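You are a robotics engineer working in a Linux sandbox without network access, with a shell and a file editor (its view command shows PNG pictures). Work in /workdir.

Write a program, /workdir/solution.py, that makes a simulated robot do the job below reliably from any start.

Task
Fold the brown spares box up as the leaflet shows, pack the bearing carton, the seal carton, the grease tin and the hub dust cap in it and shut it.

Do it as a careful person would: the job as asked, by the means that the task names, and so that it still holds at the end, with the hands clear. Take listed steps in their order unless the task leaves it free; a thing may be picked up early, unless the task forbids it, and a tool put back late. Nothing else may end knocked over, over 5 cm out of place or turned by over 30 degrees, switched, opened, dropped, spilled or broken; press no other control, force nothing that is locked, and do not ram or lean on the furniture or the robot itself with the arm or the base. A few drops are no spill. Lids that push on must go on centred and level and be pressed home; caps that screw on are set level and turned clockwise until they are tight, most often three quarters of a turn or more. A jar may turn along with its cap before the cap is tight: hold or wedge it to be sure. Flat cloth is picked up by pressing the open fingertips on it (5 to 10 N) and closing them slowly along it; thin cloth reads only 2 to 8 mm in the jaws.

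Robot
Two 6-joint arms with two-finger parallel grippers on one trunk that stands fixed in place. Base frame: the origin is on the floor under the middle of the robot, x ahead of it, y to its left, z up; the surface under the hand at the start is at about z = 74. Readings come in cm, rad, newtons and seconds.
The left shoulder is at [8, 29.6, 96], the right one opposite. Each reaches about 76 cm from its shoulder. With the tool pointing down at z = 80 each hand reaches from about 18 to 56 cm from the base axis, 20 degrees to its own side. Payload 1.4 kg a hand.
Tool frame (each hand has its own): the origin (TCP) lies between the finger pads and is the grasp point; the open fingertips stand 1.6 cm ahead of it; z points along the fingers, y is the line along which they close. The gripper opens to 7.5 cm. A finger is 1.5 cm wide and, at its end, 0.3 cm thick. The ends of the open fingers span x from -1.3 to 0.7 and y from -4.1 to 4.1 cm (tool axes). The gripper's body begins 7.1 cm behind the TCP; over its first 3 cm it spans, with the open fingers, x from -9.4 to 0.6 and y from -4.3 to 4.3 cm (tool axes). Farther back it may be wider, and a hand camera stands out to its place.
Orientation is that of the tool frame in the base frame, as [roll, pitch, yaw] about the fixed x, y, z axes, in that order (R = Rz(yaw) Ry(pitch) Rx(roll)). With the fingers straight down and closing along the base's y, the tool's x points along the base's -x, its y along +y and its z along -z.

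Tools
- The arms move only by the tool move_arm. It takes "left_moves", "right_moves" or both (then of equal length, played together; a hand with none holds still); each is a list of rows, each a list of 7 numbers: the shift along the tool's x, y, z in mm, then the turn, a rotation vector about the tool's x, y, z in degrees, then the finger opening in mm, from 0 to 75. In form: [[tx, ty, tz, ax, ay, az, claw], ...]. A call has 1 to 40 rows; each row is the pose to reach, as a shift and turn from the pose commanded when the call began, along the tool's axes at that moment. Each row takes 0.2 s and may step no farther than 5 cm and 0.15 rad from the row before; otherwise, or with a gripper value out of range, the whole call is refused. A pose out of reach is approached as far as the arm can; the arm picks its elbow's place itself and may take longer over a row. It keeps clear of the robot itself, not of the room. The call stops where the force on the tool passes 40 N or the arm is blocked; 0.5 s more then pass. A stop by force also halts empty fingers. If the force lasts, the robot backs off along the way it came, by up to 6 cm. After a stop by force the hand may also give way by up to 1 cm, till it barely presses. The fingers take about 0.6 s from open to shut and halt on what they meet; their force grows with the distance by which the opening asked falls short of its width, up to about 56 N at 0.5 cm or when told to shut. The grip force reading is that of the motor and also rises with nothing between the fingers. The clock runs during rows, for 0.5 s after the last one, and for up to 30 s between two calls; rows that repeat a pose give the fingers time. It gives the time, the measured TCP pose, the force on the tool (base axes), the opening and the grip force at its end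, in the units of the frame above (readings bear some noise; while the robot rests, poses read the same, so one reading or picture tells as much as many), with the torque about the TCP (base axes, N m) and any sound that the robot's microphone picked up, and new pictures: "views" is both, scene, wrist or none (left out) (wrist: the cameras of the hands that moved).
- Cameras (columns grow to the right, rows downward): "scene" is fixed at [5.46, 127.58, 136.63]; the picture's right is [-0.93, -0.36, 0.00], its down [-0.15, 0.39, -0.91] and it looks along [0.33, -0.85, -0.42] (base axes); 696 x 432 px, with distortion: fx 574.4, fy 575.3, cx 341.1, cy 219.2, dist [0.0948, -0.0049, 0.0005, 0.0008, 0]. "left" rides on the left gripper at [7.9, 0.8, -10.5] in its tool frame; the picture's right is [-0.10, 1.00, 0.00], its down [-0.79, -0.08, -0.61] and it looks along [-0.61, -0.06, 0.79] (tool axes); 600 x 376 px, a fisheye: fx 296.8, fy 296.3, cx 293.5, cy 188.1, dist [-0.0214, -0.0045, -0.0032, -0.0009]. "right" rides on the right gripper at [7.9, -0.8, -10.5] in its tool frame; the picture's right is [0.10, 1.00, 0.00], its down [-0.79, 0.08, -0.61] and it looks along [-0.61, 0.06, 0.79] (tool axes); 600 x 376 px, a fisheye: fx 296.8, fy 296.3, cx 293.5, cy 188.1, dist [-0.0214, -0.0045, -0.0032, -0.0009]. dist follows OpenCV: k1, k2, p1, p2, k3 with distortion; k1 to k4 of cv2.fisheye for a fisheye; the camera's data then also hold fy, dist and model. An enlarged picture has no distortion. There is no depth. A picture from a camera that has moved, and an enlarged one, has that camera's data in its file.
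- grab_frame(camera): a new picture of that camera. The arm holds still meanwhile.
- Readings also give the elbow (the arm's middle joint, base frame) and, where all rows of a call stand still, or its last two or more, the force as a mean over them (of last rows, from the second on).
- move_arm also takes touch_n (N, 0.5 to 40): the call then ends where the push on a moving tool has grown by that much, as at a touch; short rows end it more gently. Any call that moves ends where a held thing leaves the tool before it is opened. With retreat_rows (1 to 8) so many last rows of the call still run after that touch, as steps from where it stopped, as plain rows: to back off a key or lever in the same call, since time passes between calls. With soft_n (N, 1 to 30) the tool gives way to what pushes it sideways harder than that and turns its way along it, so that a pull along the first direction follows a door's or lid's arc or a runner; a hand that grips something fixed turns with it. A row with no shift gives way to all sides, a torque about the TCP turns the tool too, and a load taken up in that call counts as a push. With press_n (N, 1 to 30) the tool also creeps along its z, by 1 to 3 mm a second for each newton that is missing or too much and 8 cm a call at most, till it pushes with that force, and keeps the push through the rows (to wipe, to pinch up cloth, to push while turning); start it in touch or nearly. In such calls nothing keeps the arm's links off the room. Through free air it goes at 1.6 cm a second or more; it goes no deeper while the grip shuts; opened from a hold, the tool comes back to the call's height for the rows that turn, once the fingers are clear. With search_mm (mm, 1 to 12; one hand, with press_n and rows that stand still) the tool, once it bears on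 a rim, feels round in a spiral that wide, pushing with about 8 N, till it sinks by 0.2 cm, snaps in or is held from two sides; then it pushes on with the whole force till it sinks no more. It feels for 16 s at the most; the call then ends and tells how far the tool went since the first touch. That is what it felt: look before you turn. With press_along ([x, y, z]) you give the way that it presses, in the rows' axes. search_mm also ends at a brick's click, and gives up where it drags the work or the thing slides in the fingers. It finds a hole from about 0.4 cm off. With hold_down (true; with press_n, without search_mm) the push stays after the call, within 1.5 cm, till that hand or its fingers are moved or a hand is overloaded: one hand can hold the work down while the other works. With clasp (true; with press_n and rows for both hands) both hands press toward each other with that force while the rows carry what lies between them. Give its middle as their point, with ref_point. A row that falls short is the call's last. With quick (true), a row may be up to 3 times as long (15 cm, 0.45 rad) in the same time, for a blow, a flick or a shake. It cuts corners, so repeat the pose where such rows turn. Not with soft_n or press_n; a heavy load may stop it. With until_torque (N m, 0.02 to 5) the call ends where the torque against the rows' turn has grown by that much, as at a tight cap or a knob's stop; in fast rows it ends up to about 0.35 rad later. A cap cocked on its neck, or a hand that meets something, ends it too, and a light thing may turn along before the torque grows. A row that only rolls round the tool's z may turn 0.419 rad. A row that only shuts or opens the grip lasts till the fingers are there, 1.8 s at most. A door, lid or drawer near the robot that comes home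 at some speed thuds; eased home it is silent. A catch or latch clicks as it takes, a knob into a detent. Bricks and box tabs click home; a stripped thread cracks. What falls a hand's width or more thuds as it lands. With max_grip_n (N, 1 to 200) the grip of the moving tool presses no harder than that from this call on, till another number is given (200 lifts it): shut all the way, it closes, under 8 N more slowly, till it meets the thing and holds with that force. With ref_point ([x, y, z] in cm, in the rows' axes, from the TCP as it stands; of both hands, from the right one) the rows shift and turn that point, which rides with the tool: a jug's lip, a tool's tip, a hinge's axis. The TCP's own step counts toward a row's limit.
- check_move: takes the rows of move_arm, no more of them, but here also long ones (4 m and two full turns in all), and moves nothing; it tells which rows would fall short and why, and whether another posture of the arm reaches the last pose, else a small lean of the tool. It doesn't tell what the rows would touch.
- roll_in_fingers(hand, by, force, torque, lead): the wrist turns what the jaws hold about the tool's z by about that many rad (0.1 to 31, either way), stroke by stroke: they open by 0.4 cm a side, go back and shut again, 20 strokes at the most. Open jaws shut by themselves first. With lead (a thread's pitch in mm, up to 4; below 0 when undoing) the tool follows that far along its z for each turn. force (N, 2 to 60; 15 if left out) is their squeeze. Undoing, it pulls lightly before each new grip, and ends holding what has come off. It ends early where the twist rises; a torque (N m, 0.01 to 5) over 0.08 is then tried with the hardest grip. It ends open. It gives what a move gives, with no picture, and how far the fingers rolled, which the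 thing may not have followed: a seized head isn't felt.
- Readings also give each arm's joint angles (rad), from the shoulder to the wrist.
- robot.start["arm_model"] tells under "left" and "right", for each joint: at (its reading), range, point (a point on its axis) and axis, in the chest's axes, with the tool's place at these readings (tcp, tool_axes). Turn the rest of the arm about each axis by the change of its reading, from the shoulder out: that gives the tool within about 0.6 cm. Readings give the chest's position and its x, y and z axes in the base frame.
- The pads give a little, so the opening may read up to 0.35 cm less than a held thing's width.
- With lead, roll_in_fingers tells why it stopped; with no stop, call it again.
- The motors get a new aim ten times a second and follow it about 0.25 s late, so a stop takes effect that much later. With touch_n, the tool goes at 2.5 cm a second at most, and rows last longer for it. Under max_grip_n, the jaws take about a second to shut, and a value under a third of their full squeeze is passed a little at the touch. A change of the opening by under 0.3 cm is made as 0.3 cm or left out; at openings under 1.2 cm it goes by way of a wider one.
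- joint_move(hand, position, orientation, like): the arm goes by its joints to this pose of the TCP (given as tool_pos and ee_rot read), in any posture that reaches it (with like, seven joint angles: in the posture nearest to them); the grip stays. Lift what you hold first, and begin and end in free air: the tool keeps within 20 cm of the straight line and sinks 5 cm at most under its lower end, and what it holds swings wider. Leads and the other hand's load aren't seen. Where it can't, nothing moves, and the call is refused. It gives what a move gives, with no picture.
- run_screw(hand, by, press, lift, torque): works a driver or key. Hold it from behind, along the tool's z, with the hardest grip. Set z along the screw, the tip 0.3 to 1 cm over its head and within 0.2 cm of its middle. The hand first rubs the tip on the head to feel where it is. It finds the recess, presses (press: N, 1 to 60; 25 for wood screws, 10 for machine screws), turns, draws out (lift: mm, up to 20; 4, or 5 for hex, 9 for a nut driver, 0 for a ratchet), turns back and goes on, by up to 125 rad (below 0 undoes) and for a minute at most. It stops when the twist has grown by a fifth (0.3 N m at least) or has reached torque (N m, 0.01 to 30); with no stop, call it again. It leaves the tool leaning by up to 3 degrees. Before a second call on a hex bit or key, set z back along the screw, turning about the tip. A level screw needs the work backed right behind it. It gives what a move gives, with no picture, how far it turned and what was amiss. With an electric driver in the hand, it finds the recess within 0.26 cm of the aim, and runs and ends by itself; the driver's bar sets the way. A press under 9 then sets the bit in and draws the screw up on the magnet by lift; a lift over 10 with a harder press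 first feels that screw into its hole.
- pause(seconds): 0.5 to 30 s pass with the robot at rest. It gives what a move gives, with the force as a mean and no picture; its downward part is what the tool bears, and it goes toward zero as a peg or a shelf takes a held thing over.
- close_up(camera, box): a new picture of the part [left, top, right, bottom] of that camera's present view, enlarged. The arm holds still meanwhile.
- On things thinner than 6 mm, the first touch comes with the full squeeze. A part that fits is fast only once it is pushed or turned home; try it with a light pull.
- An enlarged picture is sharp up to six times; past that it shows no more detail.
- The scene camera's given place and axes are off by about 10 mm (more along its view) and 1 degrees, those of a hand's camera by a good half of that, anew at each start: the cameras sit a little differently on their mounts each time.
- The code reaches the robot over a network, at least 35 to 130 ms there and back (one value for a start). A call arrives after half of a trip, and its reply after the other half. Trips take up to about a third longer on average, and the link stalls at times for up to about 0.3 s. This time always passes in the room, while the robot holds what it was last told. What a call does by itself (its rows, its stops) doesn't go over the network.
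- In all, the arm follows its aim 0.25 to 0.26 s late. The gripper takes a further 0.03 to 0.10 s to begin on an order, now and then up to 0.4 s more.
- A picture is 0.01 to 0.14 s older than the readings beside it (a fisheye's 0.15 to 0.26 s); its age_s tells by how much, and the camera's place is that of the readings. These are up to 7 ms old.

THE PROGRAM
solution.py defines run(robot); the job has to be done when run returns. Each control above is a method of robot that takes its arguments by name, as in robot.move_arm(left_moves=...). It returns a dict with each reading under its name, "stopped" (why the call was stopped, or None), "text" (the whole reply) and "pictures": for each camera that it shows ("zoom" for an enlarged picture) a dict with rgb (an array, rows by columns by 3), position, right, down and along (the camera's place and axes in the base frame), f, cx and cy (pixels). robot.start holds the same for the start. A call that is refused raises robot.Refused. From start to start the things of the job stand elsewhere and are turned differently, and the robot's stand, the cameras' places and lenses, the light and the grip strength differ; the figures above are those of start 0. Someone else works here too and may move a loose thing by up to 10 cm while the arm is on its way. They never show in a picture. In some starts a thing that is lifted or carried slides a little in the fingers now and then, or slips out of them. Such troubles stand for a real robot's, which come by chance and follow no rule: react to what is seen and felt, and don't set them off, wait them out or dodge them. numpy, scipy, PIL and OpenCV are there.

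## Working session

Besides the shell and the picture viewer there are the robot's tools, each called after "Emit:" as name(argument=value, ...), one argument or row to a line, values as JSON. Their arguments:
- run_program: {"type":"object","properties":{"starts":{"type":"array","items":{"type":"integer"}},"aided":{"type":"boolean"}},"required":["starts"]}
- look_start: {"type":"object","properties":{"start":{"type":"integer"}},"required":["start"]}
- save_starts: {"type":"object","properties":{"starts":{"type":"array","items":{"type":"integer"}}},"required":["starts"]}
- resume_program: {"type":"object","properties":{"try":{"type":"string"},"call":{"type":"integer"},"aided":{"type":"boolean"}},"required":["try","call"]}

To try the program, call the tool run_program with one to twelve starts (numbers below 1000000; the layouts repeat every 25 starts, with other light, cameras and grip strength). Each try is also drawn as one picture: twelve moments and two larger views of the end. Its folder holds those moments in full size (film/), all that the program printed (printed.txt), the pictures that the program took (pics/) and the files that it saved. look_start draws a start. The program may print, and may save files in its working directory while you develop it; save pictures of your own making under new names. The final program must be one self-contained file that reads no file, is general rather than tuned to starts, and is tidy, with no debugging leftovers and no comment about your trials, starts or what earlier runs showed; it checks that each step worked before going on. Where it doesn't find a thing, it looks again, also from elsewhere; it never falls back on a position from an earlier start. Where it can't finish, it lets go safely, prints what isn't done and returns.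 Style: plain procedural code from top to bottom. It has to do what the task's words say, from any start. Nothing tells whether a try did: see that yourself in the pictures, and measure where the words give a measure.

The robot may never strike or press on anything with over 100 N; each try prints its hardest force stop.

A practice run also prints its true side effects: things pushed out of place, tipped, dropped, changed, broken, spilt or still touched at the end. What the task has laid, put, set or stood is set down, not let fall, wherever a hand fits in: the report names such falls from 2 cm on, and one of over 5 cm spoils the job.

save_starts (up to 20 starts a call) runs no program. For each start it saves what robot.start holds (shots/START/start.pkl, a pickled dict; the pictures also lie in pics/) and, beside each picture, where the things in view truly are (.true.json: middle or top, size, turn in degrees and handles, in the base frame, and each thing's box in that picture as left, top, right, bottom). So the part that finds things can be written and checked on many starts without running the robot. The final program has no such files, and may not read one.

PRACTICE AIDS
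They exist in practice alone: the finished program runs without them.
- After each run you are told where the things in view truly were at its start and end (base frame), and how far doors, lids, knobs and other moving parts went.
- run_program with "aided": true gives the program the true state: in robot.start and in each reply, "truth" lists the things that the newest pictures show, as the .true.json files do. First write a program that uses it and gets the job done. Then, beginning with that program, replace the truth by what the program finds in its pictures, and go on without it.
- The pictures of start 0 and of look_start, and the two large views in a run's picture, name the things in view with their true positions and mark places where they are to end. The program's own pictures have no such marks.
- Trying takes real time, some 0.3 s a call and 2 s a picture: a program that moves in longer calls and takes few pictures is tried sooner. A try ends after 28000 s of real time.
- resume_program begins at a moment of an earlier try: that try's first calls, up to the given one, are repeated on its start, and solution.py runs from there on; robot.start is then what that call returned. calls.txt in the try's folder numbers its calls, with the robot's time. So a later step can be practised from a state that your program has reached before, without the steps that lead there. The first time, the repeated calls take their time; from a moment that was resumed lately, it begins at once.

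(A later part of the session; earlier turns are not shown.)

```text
Trying again: a move was cut short: stopped in row 6 (left hand): the force on the tool passed its limit at 40 N (the readings are from after the stop); the commanded pose is now the measured one.
The box is folded, packed and shut.

start 305510: the program ran to its end; ended at 1386 s after 567 calls; force stops 1, the hardest at 40 N; side effects: none; picture: runs/083_start305510/film.png
truly, at the start (base frame, cm): brown spares box middle [42.0, 8.5, 74.1], turned 19.0 degrees; bearing carton middle [31.8, 48.5, 75.0], turned 52.0 degrees; brown spares box inside top [41.9, 8.7, 74.3], turned 19.0 degrees; seal carton middle [52.9, 36.5, 74.9], turned 179.0 degrees; grease tin middle [66.2, -22.8, 75.1], turned 162.0 degrees; hub dust cap middle [46.9, -35.7, 75.1], turned -52.0 degrees; brown spares box lid flap middle [31.1, 40.7, 74.1], turned to 0.0 degrees (shut 90.0, open 0.0); brown spares box lid middle [34.6, 30.4, 74.1], turned to 0.0 degrees (shut 90.0, open 0.0); brown spares box right lid wing middle [44.2, 34.1, 74.1], turned to 0.0 degrees (shut 90.0, open 0.0); brown spares box left lid wing middle [24.7, 27.5, 74.1], turned to 0.0 degrees (shut 90.0, open 0.0); brown spares box back wall middle [38.2, 19.7, 74.1], turned to -0.0 degrees (shut 90.0, open 0.0); brown spares box right back ear middle [48.9, 23.3, 74.1], turned to 0.0 degrees (shut 90.0, open 0.0); brown spares box left front ear middle [35.1, -6.2, 74.1], turned to -0.0 degrees (shut 90.0, open 0.0)
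truly, at the end (base frame, cm): brown spares box middle [39.8, -1.9, 74.1], turned -22.0 degrees; seal carton middle [37.2, 2.7, 75.2], turned 157.0 degrees; brown spares box wall top middle [36.4, -10.1, 79.5], turned to 88.2 degrees (shut 90.0, open 0.0); brown spares box front wall middle [36.3, -10.4, 76.8], turned to 89.5 degrees (shut 90.0, open 0.0); brown spares box inner wall middle [36.6, -9.8, 76.9], turned to 91.1 degrees (shut 90.0, open 0.0); brown spares box lid flap middle [36.7, -9.4, 77.3], turned to 87.9 degrees (shut 90.0, open 0.0); brown spares box left back ear middle [37.7, 8.2, 76.8], turned to 93.8 degrees (shut 90.0, open 0.0); brown spares box back wall middle [43.3, 6.6, 76.8], turned to 88.1 degrees (shut 90.0, open 0.0); brown spares box left lid wing middle [32.3, 1.5, 77.4], turned to 89.9 degrees (shut 90.0, open 0.0); brown spares box lid middle [40.1, -1.3, 79.5], turned to 91.8 degrees (shut 90.0, open 0.0); brown spares box left side middle [31.8, 1.4, 76.8], turned to 89.2 degrees (shut 90.0, open 0.0); brown spares box right lid wing middle [47.4, -4.7, 77.4], turned to 92.2 degrees (shut 90.0, open 0.0); brown spares box right side middle [47.8, -5.2, 76.8], turned to 89.8 degrees (shut 90.0, open 0.0)
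truly, parts that move: brown spares box lid flap turns from 90 (shut) to 0 (open) degrees: 0 at the start, -15.6 to 111.1 on the way, 87.9 at the end; brown spares box lid turns from 90 (shut) to 0 (open) degrees: 0 at the start, -1.3 to 91.8 on the way, 91.8 at the end; brown spares box right lid wing turns from 90 (shut) to 0 (open) degrees: 0 at the start, 0 to 156.4 on the way, 92.2 at the end; brown spares box left lid wing turns from 90 (shut) to 0 (open) degrees: 0 at the start, 0 to 152.5 on the way, 89.9 at the end; brown spares box back wall turns from 90 (shut) to 0 (open) degrees: -0 at the start, -1.3 to 90.6 on the way, 88.1 at the end; brown spares box right back ear turns from 90 (shut) to 0 (open) degrees: 0 at the start, -44 to 159.5 on the way, 93.4 at the end; brown spares box left front ear turns from 90 (shut) to 0 (open) degrees: -0 at the start, -32.9 to 152 on the way, 89.6 at the end; brown spares box left back ear turns from 90 (shut) to 0 (open) degrees: 0 at the start, -33.4 to 161.6 on the way, 93.8 at the end
Trying again: a move was cut short: stopped in row 1 (left hand): the force on the tool passed its limit at 40 N (the readings are from after the stop); the commanded pose is now the measured one.
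The box is folded, packed and shut.

start 999999: the program ran to its end; ended at 1416 s after 567 calls; force stops 0; side effects: none; picture: runs/083_start999999/film.png
truly, at the start (base frame, cm): brown spares box middle [42.3, -2.9, 74.1], turned 140.0 degrees; bearing carton middle [32.2, 25.6, 75.0], turned -59.0 degrees; brown spares box inside top [42.2, -3.1, 74.3], turned 140.0 degrees; seal carton middle [47.0, 29.2, 74.9], turned -172.0 degrees; grease tin middle [44.5, -30.8, 75.1], turned 79.0 degrees; hub dust cap middle [58.2, -23.3, 75.1], turned -41.0 degrees; brown spares box right side middle [33.6, 4.3, 74.1], turned to 0.0 degrees (shut 90.0, open 0.0); brown spares box right front ear middle [41.2, 13.3, 74.1], turned to -0.0 degrees (shut 90.0, open 0.0); brown spares box right back ear middle [26.1, -4.7, 74.1], turned to 0.0 degrees (shut 90.0, open 0.0); brown spares box front wall middle [49.9, 6.1, 74.1], turned to -0.0 degrees (shut 90.0, open 0.0); brown spares box wall top middle [51.8, 8.4, 74.1], turned to -0.0 degrees (shut 90.0, open 0.0); brown spares box lid flap middle [20.5, -29.0, 74.1], turned to 0.0 degrees (shut 90.0, open 0.0); brown spares box inner wall middle [53.7, 10.7, 74.1], turned to -0.0 degrees (shut 90.0, open 0.0); brown spares box back wall middle [34.7, -12.0, 74.1], turned to -0.0 degrees (shut 90.0, open 0.0); brown spares box left lid wing middle [35.1, -27.6, 74.1], turned to 0.0 degrees (shut 90.0, open 0.0); brown spares box lid middle [27.5, -20.7, 74.1], turned to 0.0 degrees (shut 90.0, open 0.0)
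truly, at the end (base frame, cm): brown spares box middle [39.2, 1.4, 74.1], turned -158.0 degrees; brown spares box inside top [39.3, 1.3, 74.3], turned -158.0 degrees; brown spares box wall top middle [35.8, 9.6, 79.5], turned to 87.3 degrees (shut 90.0, open 0.0); brown spares box front wall middle [35.7, 9.9, 76.8], turned to 89.5 degrees (shut 90.0, open 0.0); brown spares box left front ear middle [41.2, 11.8, 76.8], turned to 89.6 degrees (shut 90.0, open 0.0); brown spares box inner wall middle [36.0, 9.3, 76.9], turned to 92.4 degrees (shut 90.0, open 0.0); brown spares box lid flap middle [36.2, 8.9, 77.3], turned to 87.0 degrees (shut 90.0, open 0.0); brown spares box right front ear middle [30.5, 7.4, 76.8], turned to 89.6 degrees (shut 90.0, open 0.0); brown spares box right back ear middle [37.2, -8.9, 76.8], turned to 89.6 degrees (shut 90.0, open 0.0); brown spares box back wall middle [42.7, -7.1, 76.8], turned to 87.6 degrees (shut 90.0, open 0.0); brown spares box right lid wing middle [31.7, -2.0, 77.4], turned to 89.7 degrees (shut 90.0, open 0.0); brown spares box right side middle [31.2, -1.9, 76.8], turned to 89.3 degrees (shut 90.0, open 0.0); brown spares box lid middle [39.5, 0.8, 79.5], turned to 92.3 degrees (shut 90.0, open 0.0); brown spares box left side middle [47.2, 4.7, 76.8], turned to 89.5 degrees (shut 90.0, open 0.0)
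truly, parts that move: brown spares box right side turns from 90 (shut) to 0 (open) degrees: 0 at the start, 0 to 150.9 on the way, 89.3 at the end; brown spares box right front ear turns from 90 (shut) to 0 (open) degrees: -0 at the start, -38.4 to 152.3 on the way, 89.6 at the end; brown spares box right back ear turns from 90 (shut) to 0 (open) degrees: 0 at the start, -38.8 to 160.7 on the way, 89.6 at the end; brown spares box front wall turns from 90 (shut) to 0 (open) degrees: -0 at the start, -0.3 to 90.6 on the way, 89.5 at the end; brown spares box wall top turns from 90 (shut) to 0 (open) degrees: -0 at the start, -2.4 to 89.1 on the way, 87.3 at the end; brown spares box lid flap turns from 90 (shut) to 0 (open) degrees: 0 at the start, -15.4 to 107.4 on the way, 87 at the end; brown spares box inner wall turns from 90 (shut) to 0 (open) degrees: -0 at the start, -0 to 130.7 on the way, 92.4 at the end; brown spares box back wall turns from 90 (shut) to 0 (open) degrees: -0 at the start, -1.8 to 90.5 on the way, 87.6 at the end
Trying again: the bearing carton slipped out of the fingers.
The box is folded, packed and shut.

start 56404: the program ran to its end; ended at 1381 s after 569 calls; force stops 1, the hardest at 40 N; side effects: none; picture: runs/083_start56404/film.png
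truly, at the start (base frame, cm): brown spares box middle [51.7, -13.9, 74.1], turned 41.0 degrees; bearing carton middle [54.9, 41.8, 75.0], turned -15.0 degrees; brown spares box inside top [51.6, -13.8, 74.3], turned 41.0 degrees; seal carton middle [42.3, 23.2, 74.9], turned -16.0 degrees; grease tin middle [51.6, -50.5, 75.1], turned 145.0 degrees; hub dust cap middle [34.0, -32.0, 75.1], turned -75.0 degrees; brown spares box lid flap middle [29.3, 11.6, 74.1], turned to 0.0 degrees (shut 90.0, open 0.0); brown spares box left lid wing middle [28.5, -3.1, 74.1], turned to 0.0 degrees (shut 90.0, open 0.0); brown spares box lid middle [36.5, 3.5, 74.1], turned to 0.0 degrees (shut 90.0, open 0.0); brown spares box right lid wing middle [43.9, 10.5, 74.1], turned to 0.0 degrees (shut 90.0, open 0.0); brown spares box left side middle [43.2, -21.4, 74.1], turned to 0.0 degrees (shut 90.0, open 0.0); brown spares box left back ear middle [35.5, -12.5, 74.1], turned to 0.0 degrees (shut 90.0, open 0.0); brown spares box back wall middle [43.9, -5.0, 74.1], turned to -0.0 degrees (shut 90.0, open 0.0); brown spares box left front ear middle [51.0, -30.2, 74.1], turned to -0.0 degrees (shut 90.0, open 0.0); brown spares box right back ear middle [52.4, 2.4, 74.1], turned to 0.0 degrees (shut 90.0, open 0.0); brown spares box front wall middle [59.5, -22.8, 74.1], turned to -0.0 degrees (shut 90.0, open 0.0)
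truly, at the end (base frame, cm): brown spares box middle [38.9, -2.0, 74.1], turned -24.0 degrees; brown spares box wall top middle [35.3, -10.1, 79.5], turned to 89.2 degrees (shut 90.0, open 0.0); brown spares box front wall middle [35.2, -10.4, 76.8], turned to 89.5 degrees (shut 90.0, open 0.0); brown spares box right front ear middle [40.5, -12.4, 76.8], turned to 89.6 degrees (shut 90.0, open 0.0); brown spares box inner wall middle [35.4, -9.7, 76.8], turned to 90.5 degrees (shut 90.0, open 0.0); brown spares box lid flap middle [35.6, -9.3, 77.3], turned to 87.2 degrees (shut 90.0, open 0.0); brown spares box left back ear middle [37.2, 8.4, 76.8], turned to 91.4 degrees (shut 90.0, open 0.0); brown spares box back wall middle [42.6, 6.5, 76.8], turned to 87.8 degrees (shut 90.0, open 0.0); brown spares box left lid wing middle [31.5, 1.7, 77.4], turned to 90.1 degrees (shut 90.0, open 0.0); brown spares box left side middle [30.9, 1.5, 76.8], turned to 89.3 degrees (shut 90.0, open 0.0); brown spares box lid middle [39.2, -1.3, 79.5], turned to 92.1 degrees (shut 90.0, open 0.0); brown spares box right side middle [46.8, -5.5, 76.8], turned to 89.9 degrees (shut 90.0, open 0.0)
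truly, parts that move: brown spares box lid flap turns from 90 (shut) to 0 (open) degrees: 0 at the start, -15.7 to 107.1 on the way, 87.2 at the end; brown spares box left lid wing turns from 90 (shut) to 0 (open) degrees: 0 at the start, 0 to 152.9 on the way, 90.1 at the end; brown spares box lid turns from 90 (shut) to 0 (open) degrees: 0 at the start, -1.3 to 92.1 on the way, 92.1 at the end; brown spares box right lid wing turns from 90 (shut) to 0 (open) degrees: 0 at the start, -0.1 to 157.2 on the way, 92.4 at the end; brown spares box left side turns from 90 (shut) to 0 (open) degrees: 0 at the start, 0 to 149.7 on the way, 89.3 at the end; brown spares box left back ear turns from 90 (shut) to 0 (open) degrees: 0 at the start, -33.9 to 161.6 on the way, 91.4 at the end; brown spares box back wall turns from 90 (shut) to 0 (open) degrees: -0 at the start, -1.5 to 90.6 on the way, 87.8 at the end; brown spares box left front ear turns from 90 (shut) to 0 (open) degrees: -0 at the start, -33.4 to 151.9 on the way, 89.6 at the end
Trying again: a move was cut short: stopped in row 6 (left hand): the force on the tool passed its limit at 40 N (the readings are from after the stop); the commanded pose is now the measured one.
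Trying again: the grease tin slipped out of the fingers.
The box is folded, packed and shut.

start 424217: the program ran to its end; ended at 1377 s after 544 calls; force stops 0; side effects: none; picture: runs/083_start424217/film.png
truly, at the start (base frame, cm): brown spares box middle [49.0, -5.7, 74.1], turned -155.0 degrees; bearing carton middle [62.9, 34.0, 75.0], turned -2.0 degrees; brown spares box inside top [49.0, -5.9, 74.3], turned -155.0 degrees; seal carton middle [39.3, 36.5, 74.9], turned 61.0 degrees; grease tin middle [44.5, -50.9, 75.1], turned 127.0 degrees; hub dust cap middle [37.9, -27.6, 75.1], turned 129.0 degrees; brown spares box right side middle [38.7, -10.4, 74.1], turned to 0.0 degrees (shut 90.0, open 0.0); brown spares box right back ear middle [43.6, -21.1, 74.1], turned to 0.0 degrees (shut 90.0, open 0.0); brown spares box inner wall middle [41.6, 10.5, 74.1], turned to -0.0 degrees (shut 90.0, open 0.0); brown spares box right front ear middle [33.8, 0.3, 74.1], turned to -0.0 degrees (shut 90.0, open 0.0); brown spares box wall top middle [42.8, 7.8, 74.1], turned to -0.0 degrees (shut 90.0, open 0.0); brown spares box front wall middle [44.1, 5.1, 74.1], turned to -0.0 degrees (shut 90.0, open 0.0); brown spares box back wall middle [53.9, -16.5, 74.1], turned to -0.0 degrees (shut 90.0, open 0.0); brown spares box right lid wing middle [49.4, -31.3, 74.1], turned to 0.0 degrees (shut 90.0, open 0.0); brown spares box left front ear middle [54.4, 9.7, 74.1], turned to -0.0 degrees (shut 90.0, open 0.0); brown spares box lid middle [58.6, -26.7, 74.1], turned to 0.0 degrees (shut 90.0, open 0.0)
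truly, at the end (base frame, cm): brown spares box middle [38.9, 1.5, 74.1], turned -158.0 degrees; brown spares box inside top [38.9, 1.3, 74.3], turned -158.0 degrees; brown spares box wall top middle [35.5, 9.7, 79.5], turned to 89.0 degrees (shut 90.0, open 0.0); brown spares box front wall middle [35.4, 10.0, 76.8], turned to 89.5 degrees (shut 90.0, open 0.0); brown spares box left front ear middle [40.8, 11.8, 76.8], turned to 89.6 degrees (shut 90.0, open 0.0); brown spares box inner wall middle [35.6, 9.3, 76.8], turned to 90.5 degrees (shut 90.0, open 0.0); brown spares box lid flap middle [35.8, 8.9, 77.2], turned to 87.0 degrees (shut 90.0, open 0.0); brown spares box right back ear middle [36.9, -8.9, 76.8], turned to 89.5 degrees (shut 90.0, open 0.0); brown spares box back wall middle [42.4, -7.1, 76.8], turned to 87.6 degrees (shut 90.0, open 0.0); brown spares box right lid wing middle [31.4, -2.0, 77.4], turned to 90.3 degrees (shut 90.0, open 0.0); brown spares box right side middle [30.8, -1.8, 76.8], turned to 89.3 degrees (shut 90.0, open 0.0); brown spares box lid middle [39.1, 0.8, 79.4], turned to 92.4 degrees (shut 90.0, open 0.0); brown spares box left lid wing middle [46.5, 4.2, 77.4], turned to 92.3 degrees (shut 90.0, open 0.0); brown spares box left side middle [46.9, 4.8, 76.8], turned to 89.4 degrees (shut 90.0, open 0.0)
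truly, parts that move: brown spares box right side turns from 90 (shut) to 0 (open) degrees: 0 at the start, 0 to 149.6 on the way, 89.3 at the end; brown spares box right back ear turns from 90 (shut) to 0 (open) degrees: 0 at the start, -33.7 to 161 on the way, 89.5 at the end; brown spares box inner wall turns from 90 (shut) to 0 (open) degrees: -0 at the start, -0 to 130.3 on the way, 90.5 at the end; brown spares box right front ear turns from 90 (shut) to 0 (open) degrees: -0 at the start, -33.3 to 151.9 on the way, 89.6 at the end; brown spares box wall top turns from 90 (shut) to 0 (open) degrees: -0 at the start, -2.1 to 90.4 on the way, 89 at the end; brown spares box front wall turns from 90 (shut) to 0 (open) degrees: -0 at the start, -0.4 to 90.6 on the way, 89.5 at the end; brown spares box back wall turns from 90 (shut) to 0 (open) degrees: -0 at the start, -1.4 to 90.6 on the way, 87.6 at the end; brown spares box right lid wing turns from 90 (shut) to 0 (open) degrees: 0 at the start, 0 to 153.7 on the way, 90.3 at the end
The box is folded, packed and shut.
```

```bash
cd /workdir
sed -n '255,444p' runs/083_start120520/calls.txt | tr '\n' ';' | cut -c1-5000; ls runs/083_start120520/pics | tail -50 | tr '\n' ' '; cat dev/build.sh; sed -n 1,200p dev/dbg.py
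```

```text
255 602.2 s move_arm;256 603.8 s move_arm;257 609.0 s move_arm;258 612.1 s move_arm;259 620.8 s move_arm;260 624.4 s move_arm;261 628.6 s move_arm;262 633.0 s move_arm;263 636.6 s move_arm;264 645.3 s move_arm;265 649.0 s move_arm;266 653.2 s move_arm;267 659.1 s move_arm;268 662.4 s move_arm;269 671.1 s move_arm;270 674.7 s move_arm;271 679.0 s move_arm;272 681.0 s move_arm;273 684.4 s move_arm;274 688.4 s move_arm;275 688.5 s grab_frame;276 688.6 s grab_frame;277 693.3 s move_arm;278 696.7 s move_arm;279 696.8 s grab_frame;280 698.5 s move_arm;281 700.2 s move_arm;282 706.6 s move_arm;283 709.7 s move_arm;284 718.4 s move_arm;285 722.0 s move_arm;286 726.2 s move_arm;287 728.2 s move_arm;288 731.9 s move_arm;289 736.7 s move_arm;290 736.8 s grab_frame;291 736.9 s grab_frame;292 743.2 s move_arm;293 747.0 s move_arm;294 747.1 s grab_frame;295 749.3 s move_arm;296 751.2 s move_arm;297 753.4 s move_arm;298 758.3 s move_arm;299 759.7 s move_arm;300 763.7 s move_arm;301 765.3 s move_arm;302 767.6 s move_arm;303 769.6 s move_arm;304 771.6 s move_arm;305 774.5 s move_arm;306 777.1 s move_arm;307 782.8 s move_arm;308 786.6 s move_arm;309 786.7 s grab_frame;310 786.8 s grab_frame;311 791.5 s move_arm;312 794.9 s move_arm;313 795.0 s grab_frame;314 799.1 s move_arm;315 800.8 s move_arm;316 803.0 s move_arm;317 806.0 s move_arm;318 810.5 s move_arm;319 813.0 s move_arm;320 815.0 s move_arm;321 817.1 s move_arm;322 820.0 s move_arm;323 821.8 s move_arm;324 823.8 s move_arm;325 825.8 s move_arm;326 827.8 s move_arm;327 829.8 s move_arm;328 831.8 s move_arm;329 833.4 s move_arm;330 835.7 s move_arm;331 838.3 s move_arm;332 839.1 s joint_move;333 842.7 s move_arm;334 843.6 s joint_move;335 847.4 s move_arm;336 847.5 s grab_frame;337 847.6 s grab_frame;338 852.7 s move_arm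;339 856.7 s move_arm;340 857.0 s grab_frame;341 860.4 s move_arm;342 865.0 s move_arm;343 866.9 s move_arm;344 868.7 s move_arm;345 870.3 s move_arm;346 871.2 s joint_move;347 874.6 s move_arm;348 879.2 s move_arm;349 879.3 s grab_frame;350 879.5 s grab_frame;351 884.5 s move_arm;352 888.5 s move_arm;353 888.6 s grab_frame;354 892.0 s move_arm;355 895.0 s move_arm;356 896.9 s move_arm;357 900.9 s move_arm;358 905.6 s move_arm;359 905.7 s grab_frame;360 905.8 s grab_frame;361 911.0 s move_arm;362 916.6 s move_arm;363 916.7 s grab_frame;364 918.7 s move_arm;365 925.1 s move_arm;366 929.7 s move_arm;367 929.8 s grab_frame;368 929.9 s grab_frame;369 934.8 s move_arm;370 940.4 s move_arm;371 940.5 s grab_frame;372 942.7 s move_arm;373 948.3 s move_arm;374 952.9 s move_arm;375 953.0 s grab_frame;376 953.1 s grab_frame;377 957.9 s move_arm;378 963.5 s move_arm;379 963.6 s grab_frame;380 965.8 s move_arm;381 971.4 s move_arm;382 976.0 s move_arm;383 976.1 s grab_frame;384 976.2 s grab_frame;385 981.0 s move_arm;386 986.6 s move_arm;387 986.7 s grab_frame;388 988.9 s move_arm;389 994.6 s move_arm;390 999.2 s move_arm;391 999.3 s grab_frame;392 999.4 s grab_frame;393 1004.3 s move_arm;394 1009.9 s move_arm;395 1010.0 s grab_frame;396 1012.1 s move_arm;397 1017.7 s move_arm;398 1022.3 s move_arm;399 1022.4 s grab_frame;400 1022.5 s grab_frame;401 1027.5 s move_arm;402 1033.2 s move_arm;403 1033.2 s grab_frame;404 1035.4 s move_arm;405 1041.0 s move_arm;406 1045.6 s move_arm;407 1045.7 s grab_frame;408 1045.8 s grab_frame;409 1050.9 s move_arm;410 1056.5 s move_arm;411 1056.6 s grab_frame;412 1058.8 s move_arm;413 1064.3 s move_arm;414 1069.1 s move_arm;415 1069.2 s grab_frame;416 1069.3 s grab_frame;417 1074.1 s move_arm;418 1079.7 s move_arm;419 1079.8 s grab_frame;420 1081.9 s move_arm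;421 1087.5 s move_arm;422 1092.1 s move_arm;423 1092.2 s grab_frame;424 1092.3 s grab_frame;425 1097.2 s move_arm;426 1102.8 s move_arm;427 1103.0 s grab_frame;428 1105.1 s move_arm;429 1110.7 s move_arm;430 1115.3 s move_arm;431 1115.4 s grab_frame;432 1115.5 s grab_frame;433 1120.3 s move_arm;434 1125.9 s move_arm;435 1126.0 s grab_frame;436 1127.7 s move_arm;437 1128.5 s joint_move;438 1134.3 s move_arm;439 1135.2 s joint_move;440 1139.5 s move_arm;441 1139.6 s grab_frame;442 1139.8 s grab_frame;443 1143.6 s move_arm;444 1147.8 s move_arm;
429_right.json 429_right.png 433_left.json 433_left.png 437_left.json 437_left.png 438_right.json 438_right.png 441_left.json 441_left.png 445_left.json 445_left.png 446_right.json 446_right.png 449_left.json 449_left.png 454_left.json 454_left.png 455_right.json 455_right.png 458_left.json 458_left.png 462_left.json 462_left.png 463_right.json 463_right.png 466_left.json 466_left.png 470_left.json 470_left.png 471_right.json 471_right.png 475_left.json 475_left.png 479_left.json 479_left.png 480_right.json 480_right.png 483_left.json 483_left.png 487_left.json 487_left.png 488_right.json 488_right.png 491_left.json 491_left.png 498_left.json 498_left.png 499_right.json 499_right.png #!/bin/bash
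# build.sh ['python lines']  -> solution.py with dev hooks ; build.sh final -> clean
cd /workdir
if [ "$1" = final ]; then cat src/*.py | grep -v "# dev$" > solution.py; else (cat src/*.py dev/dbg.py; if [ -f "$1" ]; then cat "$1"; else echo "$1"; fi) > solution.py; fi
python3 -m py_compile solution.py && cat src/*.py | grep -v "# dev$" > dev/sol.py

# ---- development hooks
import pickle, time, os, sys, builtins, json, traceback, glob
DRY=os.environ.get('DRY')
LOG=[]; MARKS={}; SKIP=[]; TRUE={}; SEEN=[]
_out=open('out.txt','w')
def print(*a,**k):
    builtins.print(*a,file=sys.stdout if DRY else _out,flush=True)
def _copy(x): return pickle.loads(pickle.dumps(x))
class _Packed:
    def __init__(s,a,kind): s.b=cv2.imencode(kind,a,[cv2.IMWRITE_JPEG_QUALITY,96,cv2.IMWRITE_JPEG_SAMPLING_FACTOR,cv2.IMWRITE_JPEG_SAMPLING_FACTOR_444] if kind=='.jpg' else [])[1]
    def __reduce__(s): return eval,("__import__('cv2').imdecode(b,-1)",{'b':s.b})
def _light(r):
    if not r.get('pictures'): return r
    return dict(r,pictures={k:dict(p,rgb=_Packed(p['rgb'],'.jpg')) for k,p in r['pictures'].items()})
_call=call
def call(name,**a):
    STATE['n']=STATE.get('n',0)+1
    r=_call(name,**a)
    for l in r.get('text','').splitlines():
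        if 'heard' in l: print('  ~',STATE['n'],l[:120])
    for x in r.get('truth') or []: TRUE[x['name']]=dict(x,n=STATE['n'])
    LOG.append(dict(n=STATE['n'],name=name,args=a,r=_light(r),aim={h:ARM[h]['aim'] for h in HANDS},cmd={h:ARM[h]['command'] for h in HANDS},tool={h:tool_now(h) for h in HANDS},cams={c:camera_now(c) for c in ('scene',)+HANDS} if 'mount' in ARM['right'] else None,box=_copy(BOX)))
    return r
def _state():
    s={k:v for k,v in STATE.items() if k!='robot'}; s['reading']={k:v for k,v in s['reading'].items() if k!='pictures'}
    return _copy(dict(ARM={h:{k:v for k,v in ARM[h].items() if k!='unwarp'} for h in HANDS},BOX=BOX,PARTS=PARTS,STATE=s))
def mark(name):
    STATE['stage']=name; MARKS[STATE.get('n',0)]=_state()
def restore(robot,run,n):
    d=pickle.load(open(glob.glob(f'/workdir/runs/{run}*')[0]+'/marks.pkl','rb')); m=d['marks'][n]
    ARM.update(m['ARM']); BOX.update(m['BOX']); STATE.update(m['STATE']); PARTS.update(m['PARTS']); STATE['robot']=robot
    if not isinstance(BOX.get('pinched'),dict): BOX['pinched']={k:int(k in BOX.get('pinched',())) for k in PANELS}
    robot.start['pictures']=d['pictures']; SKIP[:]=[STATE['stage']]; MARKS.update({k:v for k,v in d['marks'].items() if k<=n})
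def save():
    pickle.dump(dict(marks=MARKS,pictures=STATE['robot'].start['pictures']),open('marks.pkl','wb'))
    pickle.dump(dict(log=LOG,seen=SEEN,start=STATE['robot'].start,**_state()),open('log.pkl','wb'))
SHORT={'near front ear':'nFe','far front ear':'fFe','near back ear':'nBe','far back ear':'fBe','near side':'nS','far side':'fS','front wall':'F','wall top':'top','inner wall':'inn','back wall':'B','lid':'lid','lid flap':'flap','far lid wing':'fW','near lid wing':'nW'}
def true_name(name):
    a,b=('right','left')[::BOX['mirror']]
    return 'brown spares box '+name.replace('near',a).replace('far',b)
def true_box(age=12):
    t=TRUE.get('brown spares box'); n=STATE['n']
    place=np.array([*t['centre'][:2],t['yaw']]) if t and n-t['n']<age else None
    return place,{k:TRUE[true_name(k)]['now'] for k in SHORT if true_name(k) in TRUE and n-TRUE[true_name(k)]['n']<age}
def truth_line(age=1):
    place,ang=true_box(age); t=TRUE.get('brown spares box')
    return (f"box {place[0]},{place[1]},{place[2]:.0f} "+(f"tilt {t['tilt']} " if t['tilt'] else '') if place is not None else '')+' '.join(f'{SHORT[k]}={v:.0f}' for k,v in ang.items() if abs(v)>3 and abs(v-BOX['angles'][k])>3)
def gauge():
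    if 'gauge' not in STATE:
        t=true_box(999)[0]
        STATE['gauge']=np.eye(4) if t is None else on_table(*BOX['place'])@inverse(on_table(*t))
        print('gauge',np.round(BOX['place']-t,1) if t is not None else None)
    return STATE['gauge']
def gauged(p):
    F=gauge()@on_table(*p); return np.array([F[0,3],F[1,3],np.degrees(np.arctan2(F[1,0],F[0,0]))])
def _pack(v): return dict({k:x for k,x in v.items() if k!='signs'},rgb=_Packed(v['rgb'],'.jpg'),free=_Packed(v['free'],'.png'))
def judge(views,names,place,angles,share):
    t,ang=true_box(); t=None if t is None else gauged(t)
    SEEN.append(dict(kind='box',n=STATE['n'],views=[_pack(v) for v in views],names=names,before=_copy(BOX),parts=_copy(PARTS),place=place,angles=angles,true=(t,ang)))
    e='' if t is None else 'err %.1f,%.1f,%.1f'%(*(place-t)[:2],wrap(place[2]-t[2]))
    print(f"[{STATE['n']}] t{STATE['reading']['time_s']:.0f} {STATE.get('stage')}: {place[0]:.1f},{place[1]:.1f},{wrap(place[2]):.0f} {e} sh {share:.2f}",' '.join(f"{SHORT[k]}={angles[k]:.0f}({ang.get(k,np.nan):.0f})" for k in SHORT if k in names or abs(angles[k]-ang.get(k,angles[k]))>7))
def judge_part(name,view,place,score,quality):
    t=TRUE.get(name); t=gauged([*t['centre'][:2],t['yaw']]) if t and t['n']==STATE['n'] else None
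    SEEN.append(dict(kind='part',n=STATE['n'],views=[_pack(view)],name=name,before=_copy(BOX),parts=_copy(PARTS),place=place,true=t))
    e='' if t is None else 'err %.1f,%.1f,%.0f'%(*(place-t)[:2],(place[2]-t[2]+45)%90-45 if PARTS[name]['square'] else 0)
    print(f"[{STATE['n']}] {name} {place[0]:.1f},{place[1]:.1f} {e} score {score:.2f} q {quality:.2f}")
def show(name,w):
    print('  way',name,*([w['hand'],w['toward'].astype(int).tolist()[:2],w['lean'],w['shift']] if 'hand' in w else []),round(w['margin'],1))
def tell(label='',who=HANDS,cam='scene'):
    if not STATE.get('verbose',VERBOSE): return
    r=call('grab_frame',camera=cam); R=STATE['reading']
    F=inverse(box_frame())
    def one(h):
        q=read_joints(h); tau=STIFFNESS*(joint_angles(h,ARM[h]['command'])-q); w=np.array([1/.5,1/1.4,1/.9,1/.12,1/.09,1/.09])
        force=np.linalg.lstsq(leverage(h,q,ARM[h]['touch'])*w[:,None],tau*w,rcond=None)[0]
        T=F@tool_now(h)
        g=lambda v,n:' '.join(f'{x:.{n}f}' for x in v)
        return f"{h[0]} tip({g(carry(T,ARM[h]['touch']),1)}) F({g(F[:3,:3]@force,0)}) o{R[h+'_opening']}"
    print(f"    ({STATE['n']}) {label}: {truth_line()} |",*[one(h) for h in HANDS if h in who and tool_now(h)[2,3]<92])
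    return r
VERBOSE=True
def peek(hand,at,r=2.0):
    return enlarge(hand,carry(box_frame(),[np.add(at,[a,b,c]) for a in(-r,r) for b in(-r,r) for c in (-r/2,r/2)]))
if DRY:
    sys.path.insert(0,'/workdir/dev')
    import coll
    def audit(tracks):
        n=max(map(len,tracks.values())); worst={}
        def note(k,v):
            if v<worst.get(k[0],(1e9,))[0]: worst[k[0]]=(round(float(v),2),k[1])
        for i in range(0,n):
            c={}
            for h in HANDS:
                q,g=(tracks[h][min(i,len(tracks[h])-1)][:2] if h in tracks else (ARM[h]['q'],ARM[h]['grip']))
                c[h]=a=coll.capsules(globals(),h,q,g/10)
                if h in tracks:
                    m=np.minimum(q-JOINT_RANGE[:,0],JOINT_RANGE[:,1]-q); note(('slack',f'{h[0]} J{m.argmin()+1} row{i}/{n}'),m.min())
                    d=coll.platform(a); note(('body',f'{h[0]} {coll.NAMES[a[3][d.argmin()]]} row{i}/{n}'),d.min())
                    w=true_tool(h,q,0)@inverse(chain(h,q)[0]); d=np.minimum(carry(w,a[0])[:,2],carry(w,a[1])[:,2])-a[2]-TABLE; d[a[3]==0]=99
                    note(('table',f'{h[0]} {coll.NAMES[a[3][d.argmin()]]} row{i}/{n}'),d.min())
            d=coll.arm_arm(c['left'],c['right']); a,b=np.unravel_index(d.argmin(),d.shape)
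            note(('arms',f"{coll.NAMES[c['left'][3][a]]}-{coll.NAMES[c['right'][3][b]]} row{i}/{n}"),d.min())
        bad={k:v for k,v in worst.items() if v[0]<dict(slack=0.015,body=1.5,table=0.2,arms=1.5)[k]}
        if bad:
            f=sys._getframe(1); where=[]
            while f:
                if f.f_code.co_name not in('play','go','swing','<module>','audit') and 'solution' in f.f_code.co_filename: where.append(f'{f.f_code.co_name}:{f.f_lineno}')
                f=f.f_back
            print('  ! '+' '.join(where[:2]),bad)
    _play=play
    def play(tracks,**o):
        audit(tracks); return _play(tracks,**o)
    def call(name,**a):
        R=dict(STATE['reading'],stopped=None,text=''); STATE['n']=STATE.get('n',0)+1
        for h in HANDS:
            T=chain(h,ARM[h]['q'])[0]
            R.update({h+'_tool_pos':T[:3,3],h+'_ee_rot':Rotation.from_matrix(T[:3,:3]).as_euler('xyz'),h+'_opening':ARM[h]['grip']/10,h+'_finger_force':10})
        R['time_s']=R['time_s']+0.6+0.2*len(a.get('left_moves') or a.get('right_moves') or [])
        STATE['clicks']=2
        STATE['reading']=R; return R
    tell=peek=snap=save=check_box=expect_card=lambda *a,**k:None
    holds=sight_part=lambda *a:True
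    def _things():
        o={}
        for f in glob.glob(f'/workdir/shots/{DRY}/pics/*.true.json'):
            t=json.load(open(f))
            for x in (t['things'] if isinstance(t,dict) else t): o[x['name']]=x
        return o
    def calibrate():
        t=_things()['brown spares box']
        BOX.update(pinched=dict.fromkeys(PANELS,0),angles=dict.fromkeys(PANELS,0.0),place=np.array([*t['centre'][:2],t['yaw']]))
        BOX["mirror"] = 1 if np.cos(np.radians(BOX["place"][2])) < 0 else -1
        BOX["hands"] = HANDS[::BOX["mirror"]]
        for h in HANDS:
            ARM[h]["mount"] = inverse(read_tool(h)) @ camera_pose(STATE["robot"].start["pictures"][h]); swing(h,rest_pose(h))
        STATE['gauge']=np.eye(4); print('box',BOX['place'],BOX['mirror'])
    def survey():
        for k,x in _things().items():
            if k in PARTS and 'place' not in PARTS[k]: PARTS[k]['place']=np.array([*x['centre'][:2],x['yaw']]); print(' ',k,PARTS[k]['place'])
        for i,p in enumerate(sorted(PARTS.values(),key=lambda p:-p['place'][1])): p.setdefault('hand',HANDS[i//2])
        c=carry(box_frame(),8*Y)[1]; STATE['busy']=cKDTree([(x,y) for x in range(14,90) for y in (max(c-57,-68),min(c+60,70))])
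    def look(*names):
        for hand in sorted(HANDS, key=lambda hand: ARM[hand]["aim"][2, 3]):
            v=viewpoint(hand, carry(box_frame(), (0, 6, 3)), 30,(26, 32, 20, 38, 14, 8, 2))
            if gap(v,rest_pose(hand))[0]<0.01: print('  ! no viewpoint',hand)
            swing(hand, v, rest=2)
        print(f"[{STATE['n']}] t{STATE['reading']['time_s']:.0f} {STATE.get('stage')}",np.round(BOX['place'],1))
    _shut_lid=shut_lid
    def shut_lid():
        _shut_lid(); BOX['angles'].update({'back wall':89,'lid':90})
    _pinch_up=pinch_up
    def pinch_up(name):
        _pinch_up(name); BOX['angles'][name]=26; return True
def _skipping(f,after=None):
    def g(*a):
        if SKIP: return
        f(*a)
        if after: after()
    return g
calibrate=_skipping(calibrate,lambda:(gauge(),mark('survey')))
_survey=survey
def survey():
    if SKIP and SKIP[0]!='survey': return
    SKIP.clear(); _survey()
    for k in PARTS:
        if k in TRUE:
            e=PARTS[k]['place'][:2]-gauged([*TRUE[k]['centre'][:2],0])[:2]
            if np.abs(e).max()>1: print('  survey err',k,e.round(1))
look=_skipping(look)
_work=work
STOP=[]
def _staged(what,step):
    def marked(*a):
        mark(what)
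        if what in STOP: raise KeyboardInterrupt
        return step(*a)
    return marked
def work(what,panels,step,*a):
    if SKIP and SKIP[0]!=what: return
    SKIP.clear(); _work(what,panels,_staged(what,step),*a)
_move_part=move_part
def move_part(name,step):
    what=f'{step.__name__} {name}'
    if SKIP and SKIP[0]!=what: return
    SKIP.clear(); print(f"[{STATE['n']}]",what); _move_part(name,_staged(what,step))
_run=run; _start_arms=start_arms
RESUME=None
def start_arms(robot):
    if RESUME: restore(robot,*RESUME)
    else: _start_arms(robot)
def run(robot):
    t=time.process_time()
    try: _run(robot); tell('end')
    except KeyboardInterrupt: print('stopped at',STATE['stage'],STATE['n'])
    except Exception: print(traceback.format_exc()[-1500:])
    finally: save(); print('calls',STATE['n'],'t',round(STATE['reading']['time_s']),'cpu',round(time.process_time()-t))
```

View /workdir/runs/083_start120520/film.png

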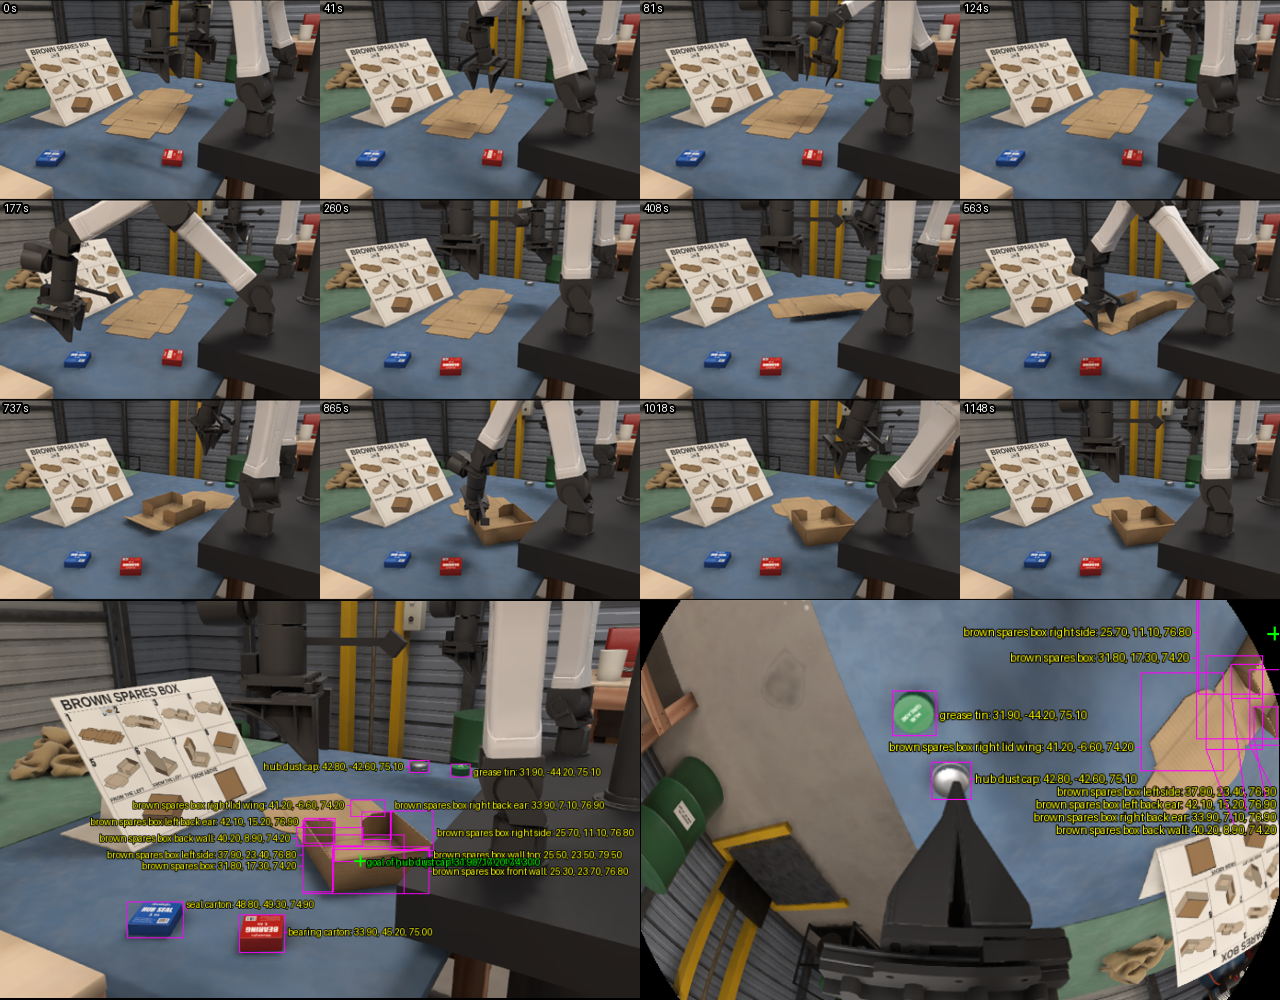

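```bash
cd /workdir && ls runs/083_start120520/pics | grep png | sed -n '70,100p' | tr '\n' ' '; python3 - <<'E'
import cv2,numpy as np
p='/workdir/runs/083_start120520/pics/'
ims=[cv2.imread(p+f) for f in ('441_left.png','445_left.png','446_right.png','491_left.png')]
cv2.imwrite('/tmp/a.png',np.vstack([np.hstack(ims[:2]),np.hstack(ims[2:])]))
E
dev/build.sh 'STOP=["the back wall"]'
```

```text
299_right.png 322_left.png 323_right.png 326_left.png 339_left.png 340_right.png 343_left.png 359_left.png 360_right.png 363_left.png 387_left.png 388_right.png 391_left.png 401_left.png 402_right.png 405_left.png 411_left.png 412_right.png 416_left.png 420_left.png 421_right.png 424_left.png 428_left.png 429_right.png 433_left.png 437_left.png 438_right.png 441_left.png 445_left.png 446_right.png 449_left.png 
```

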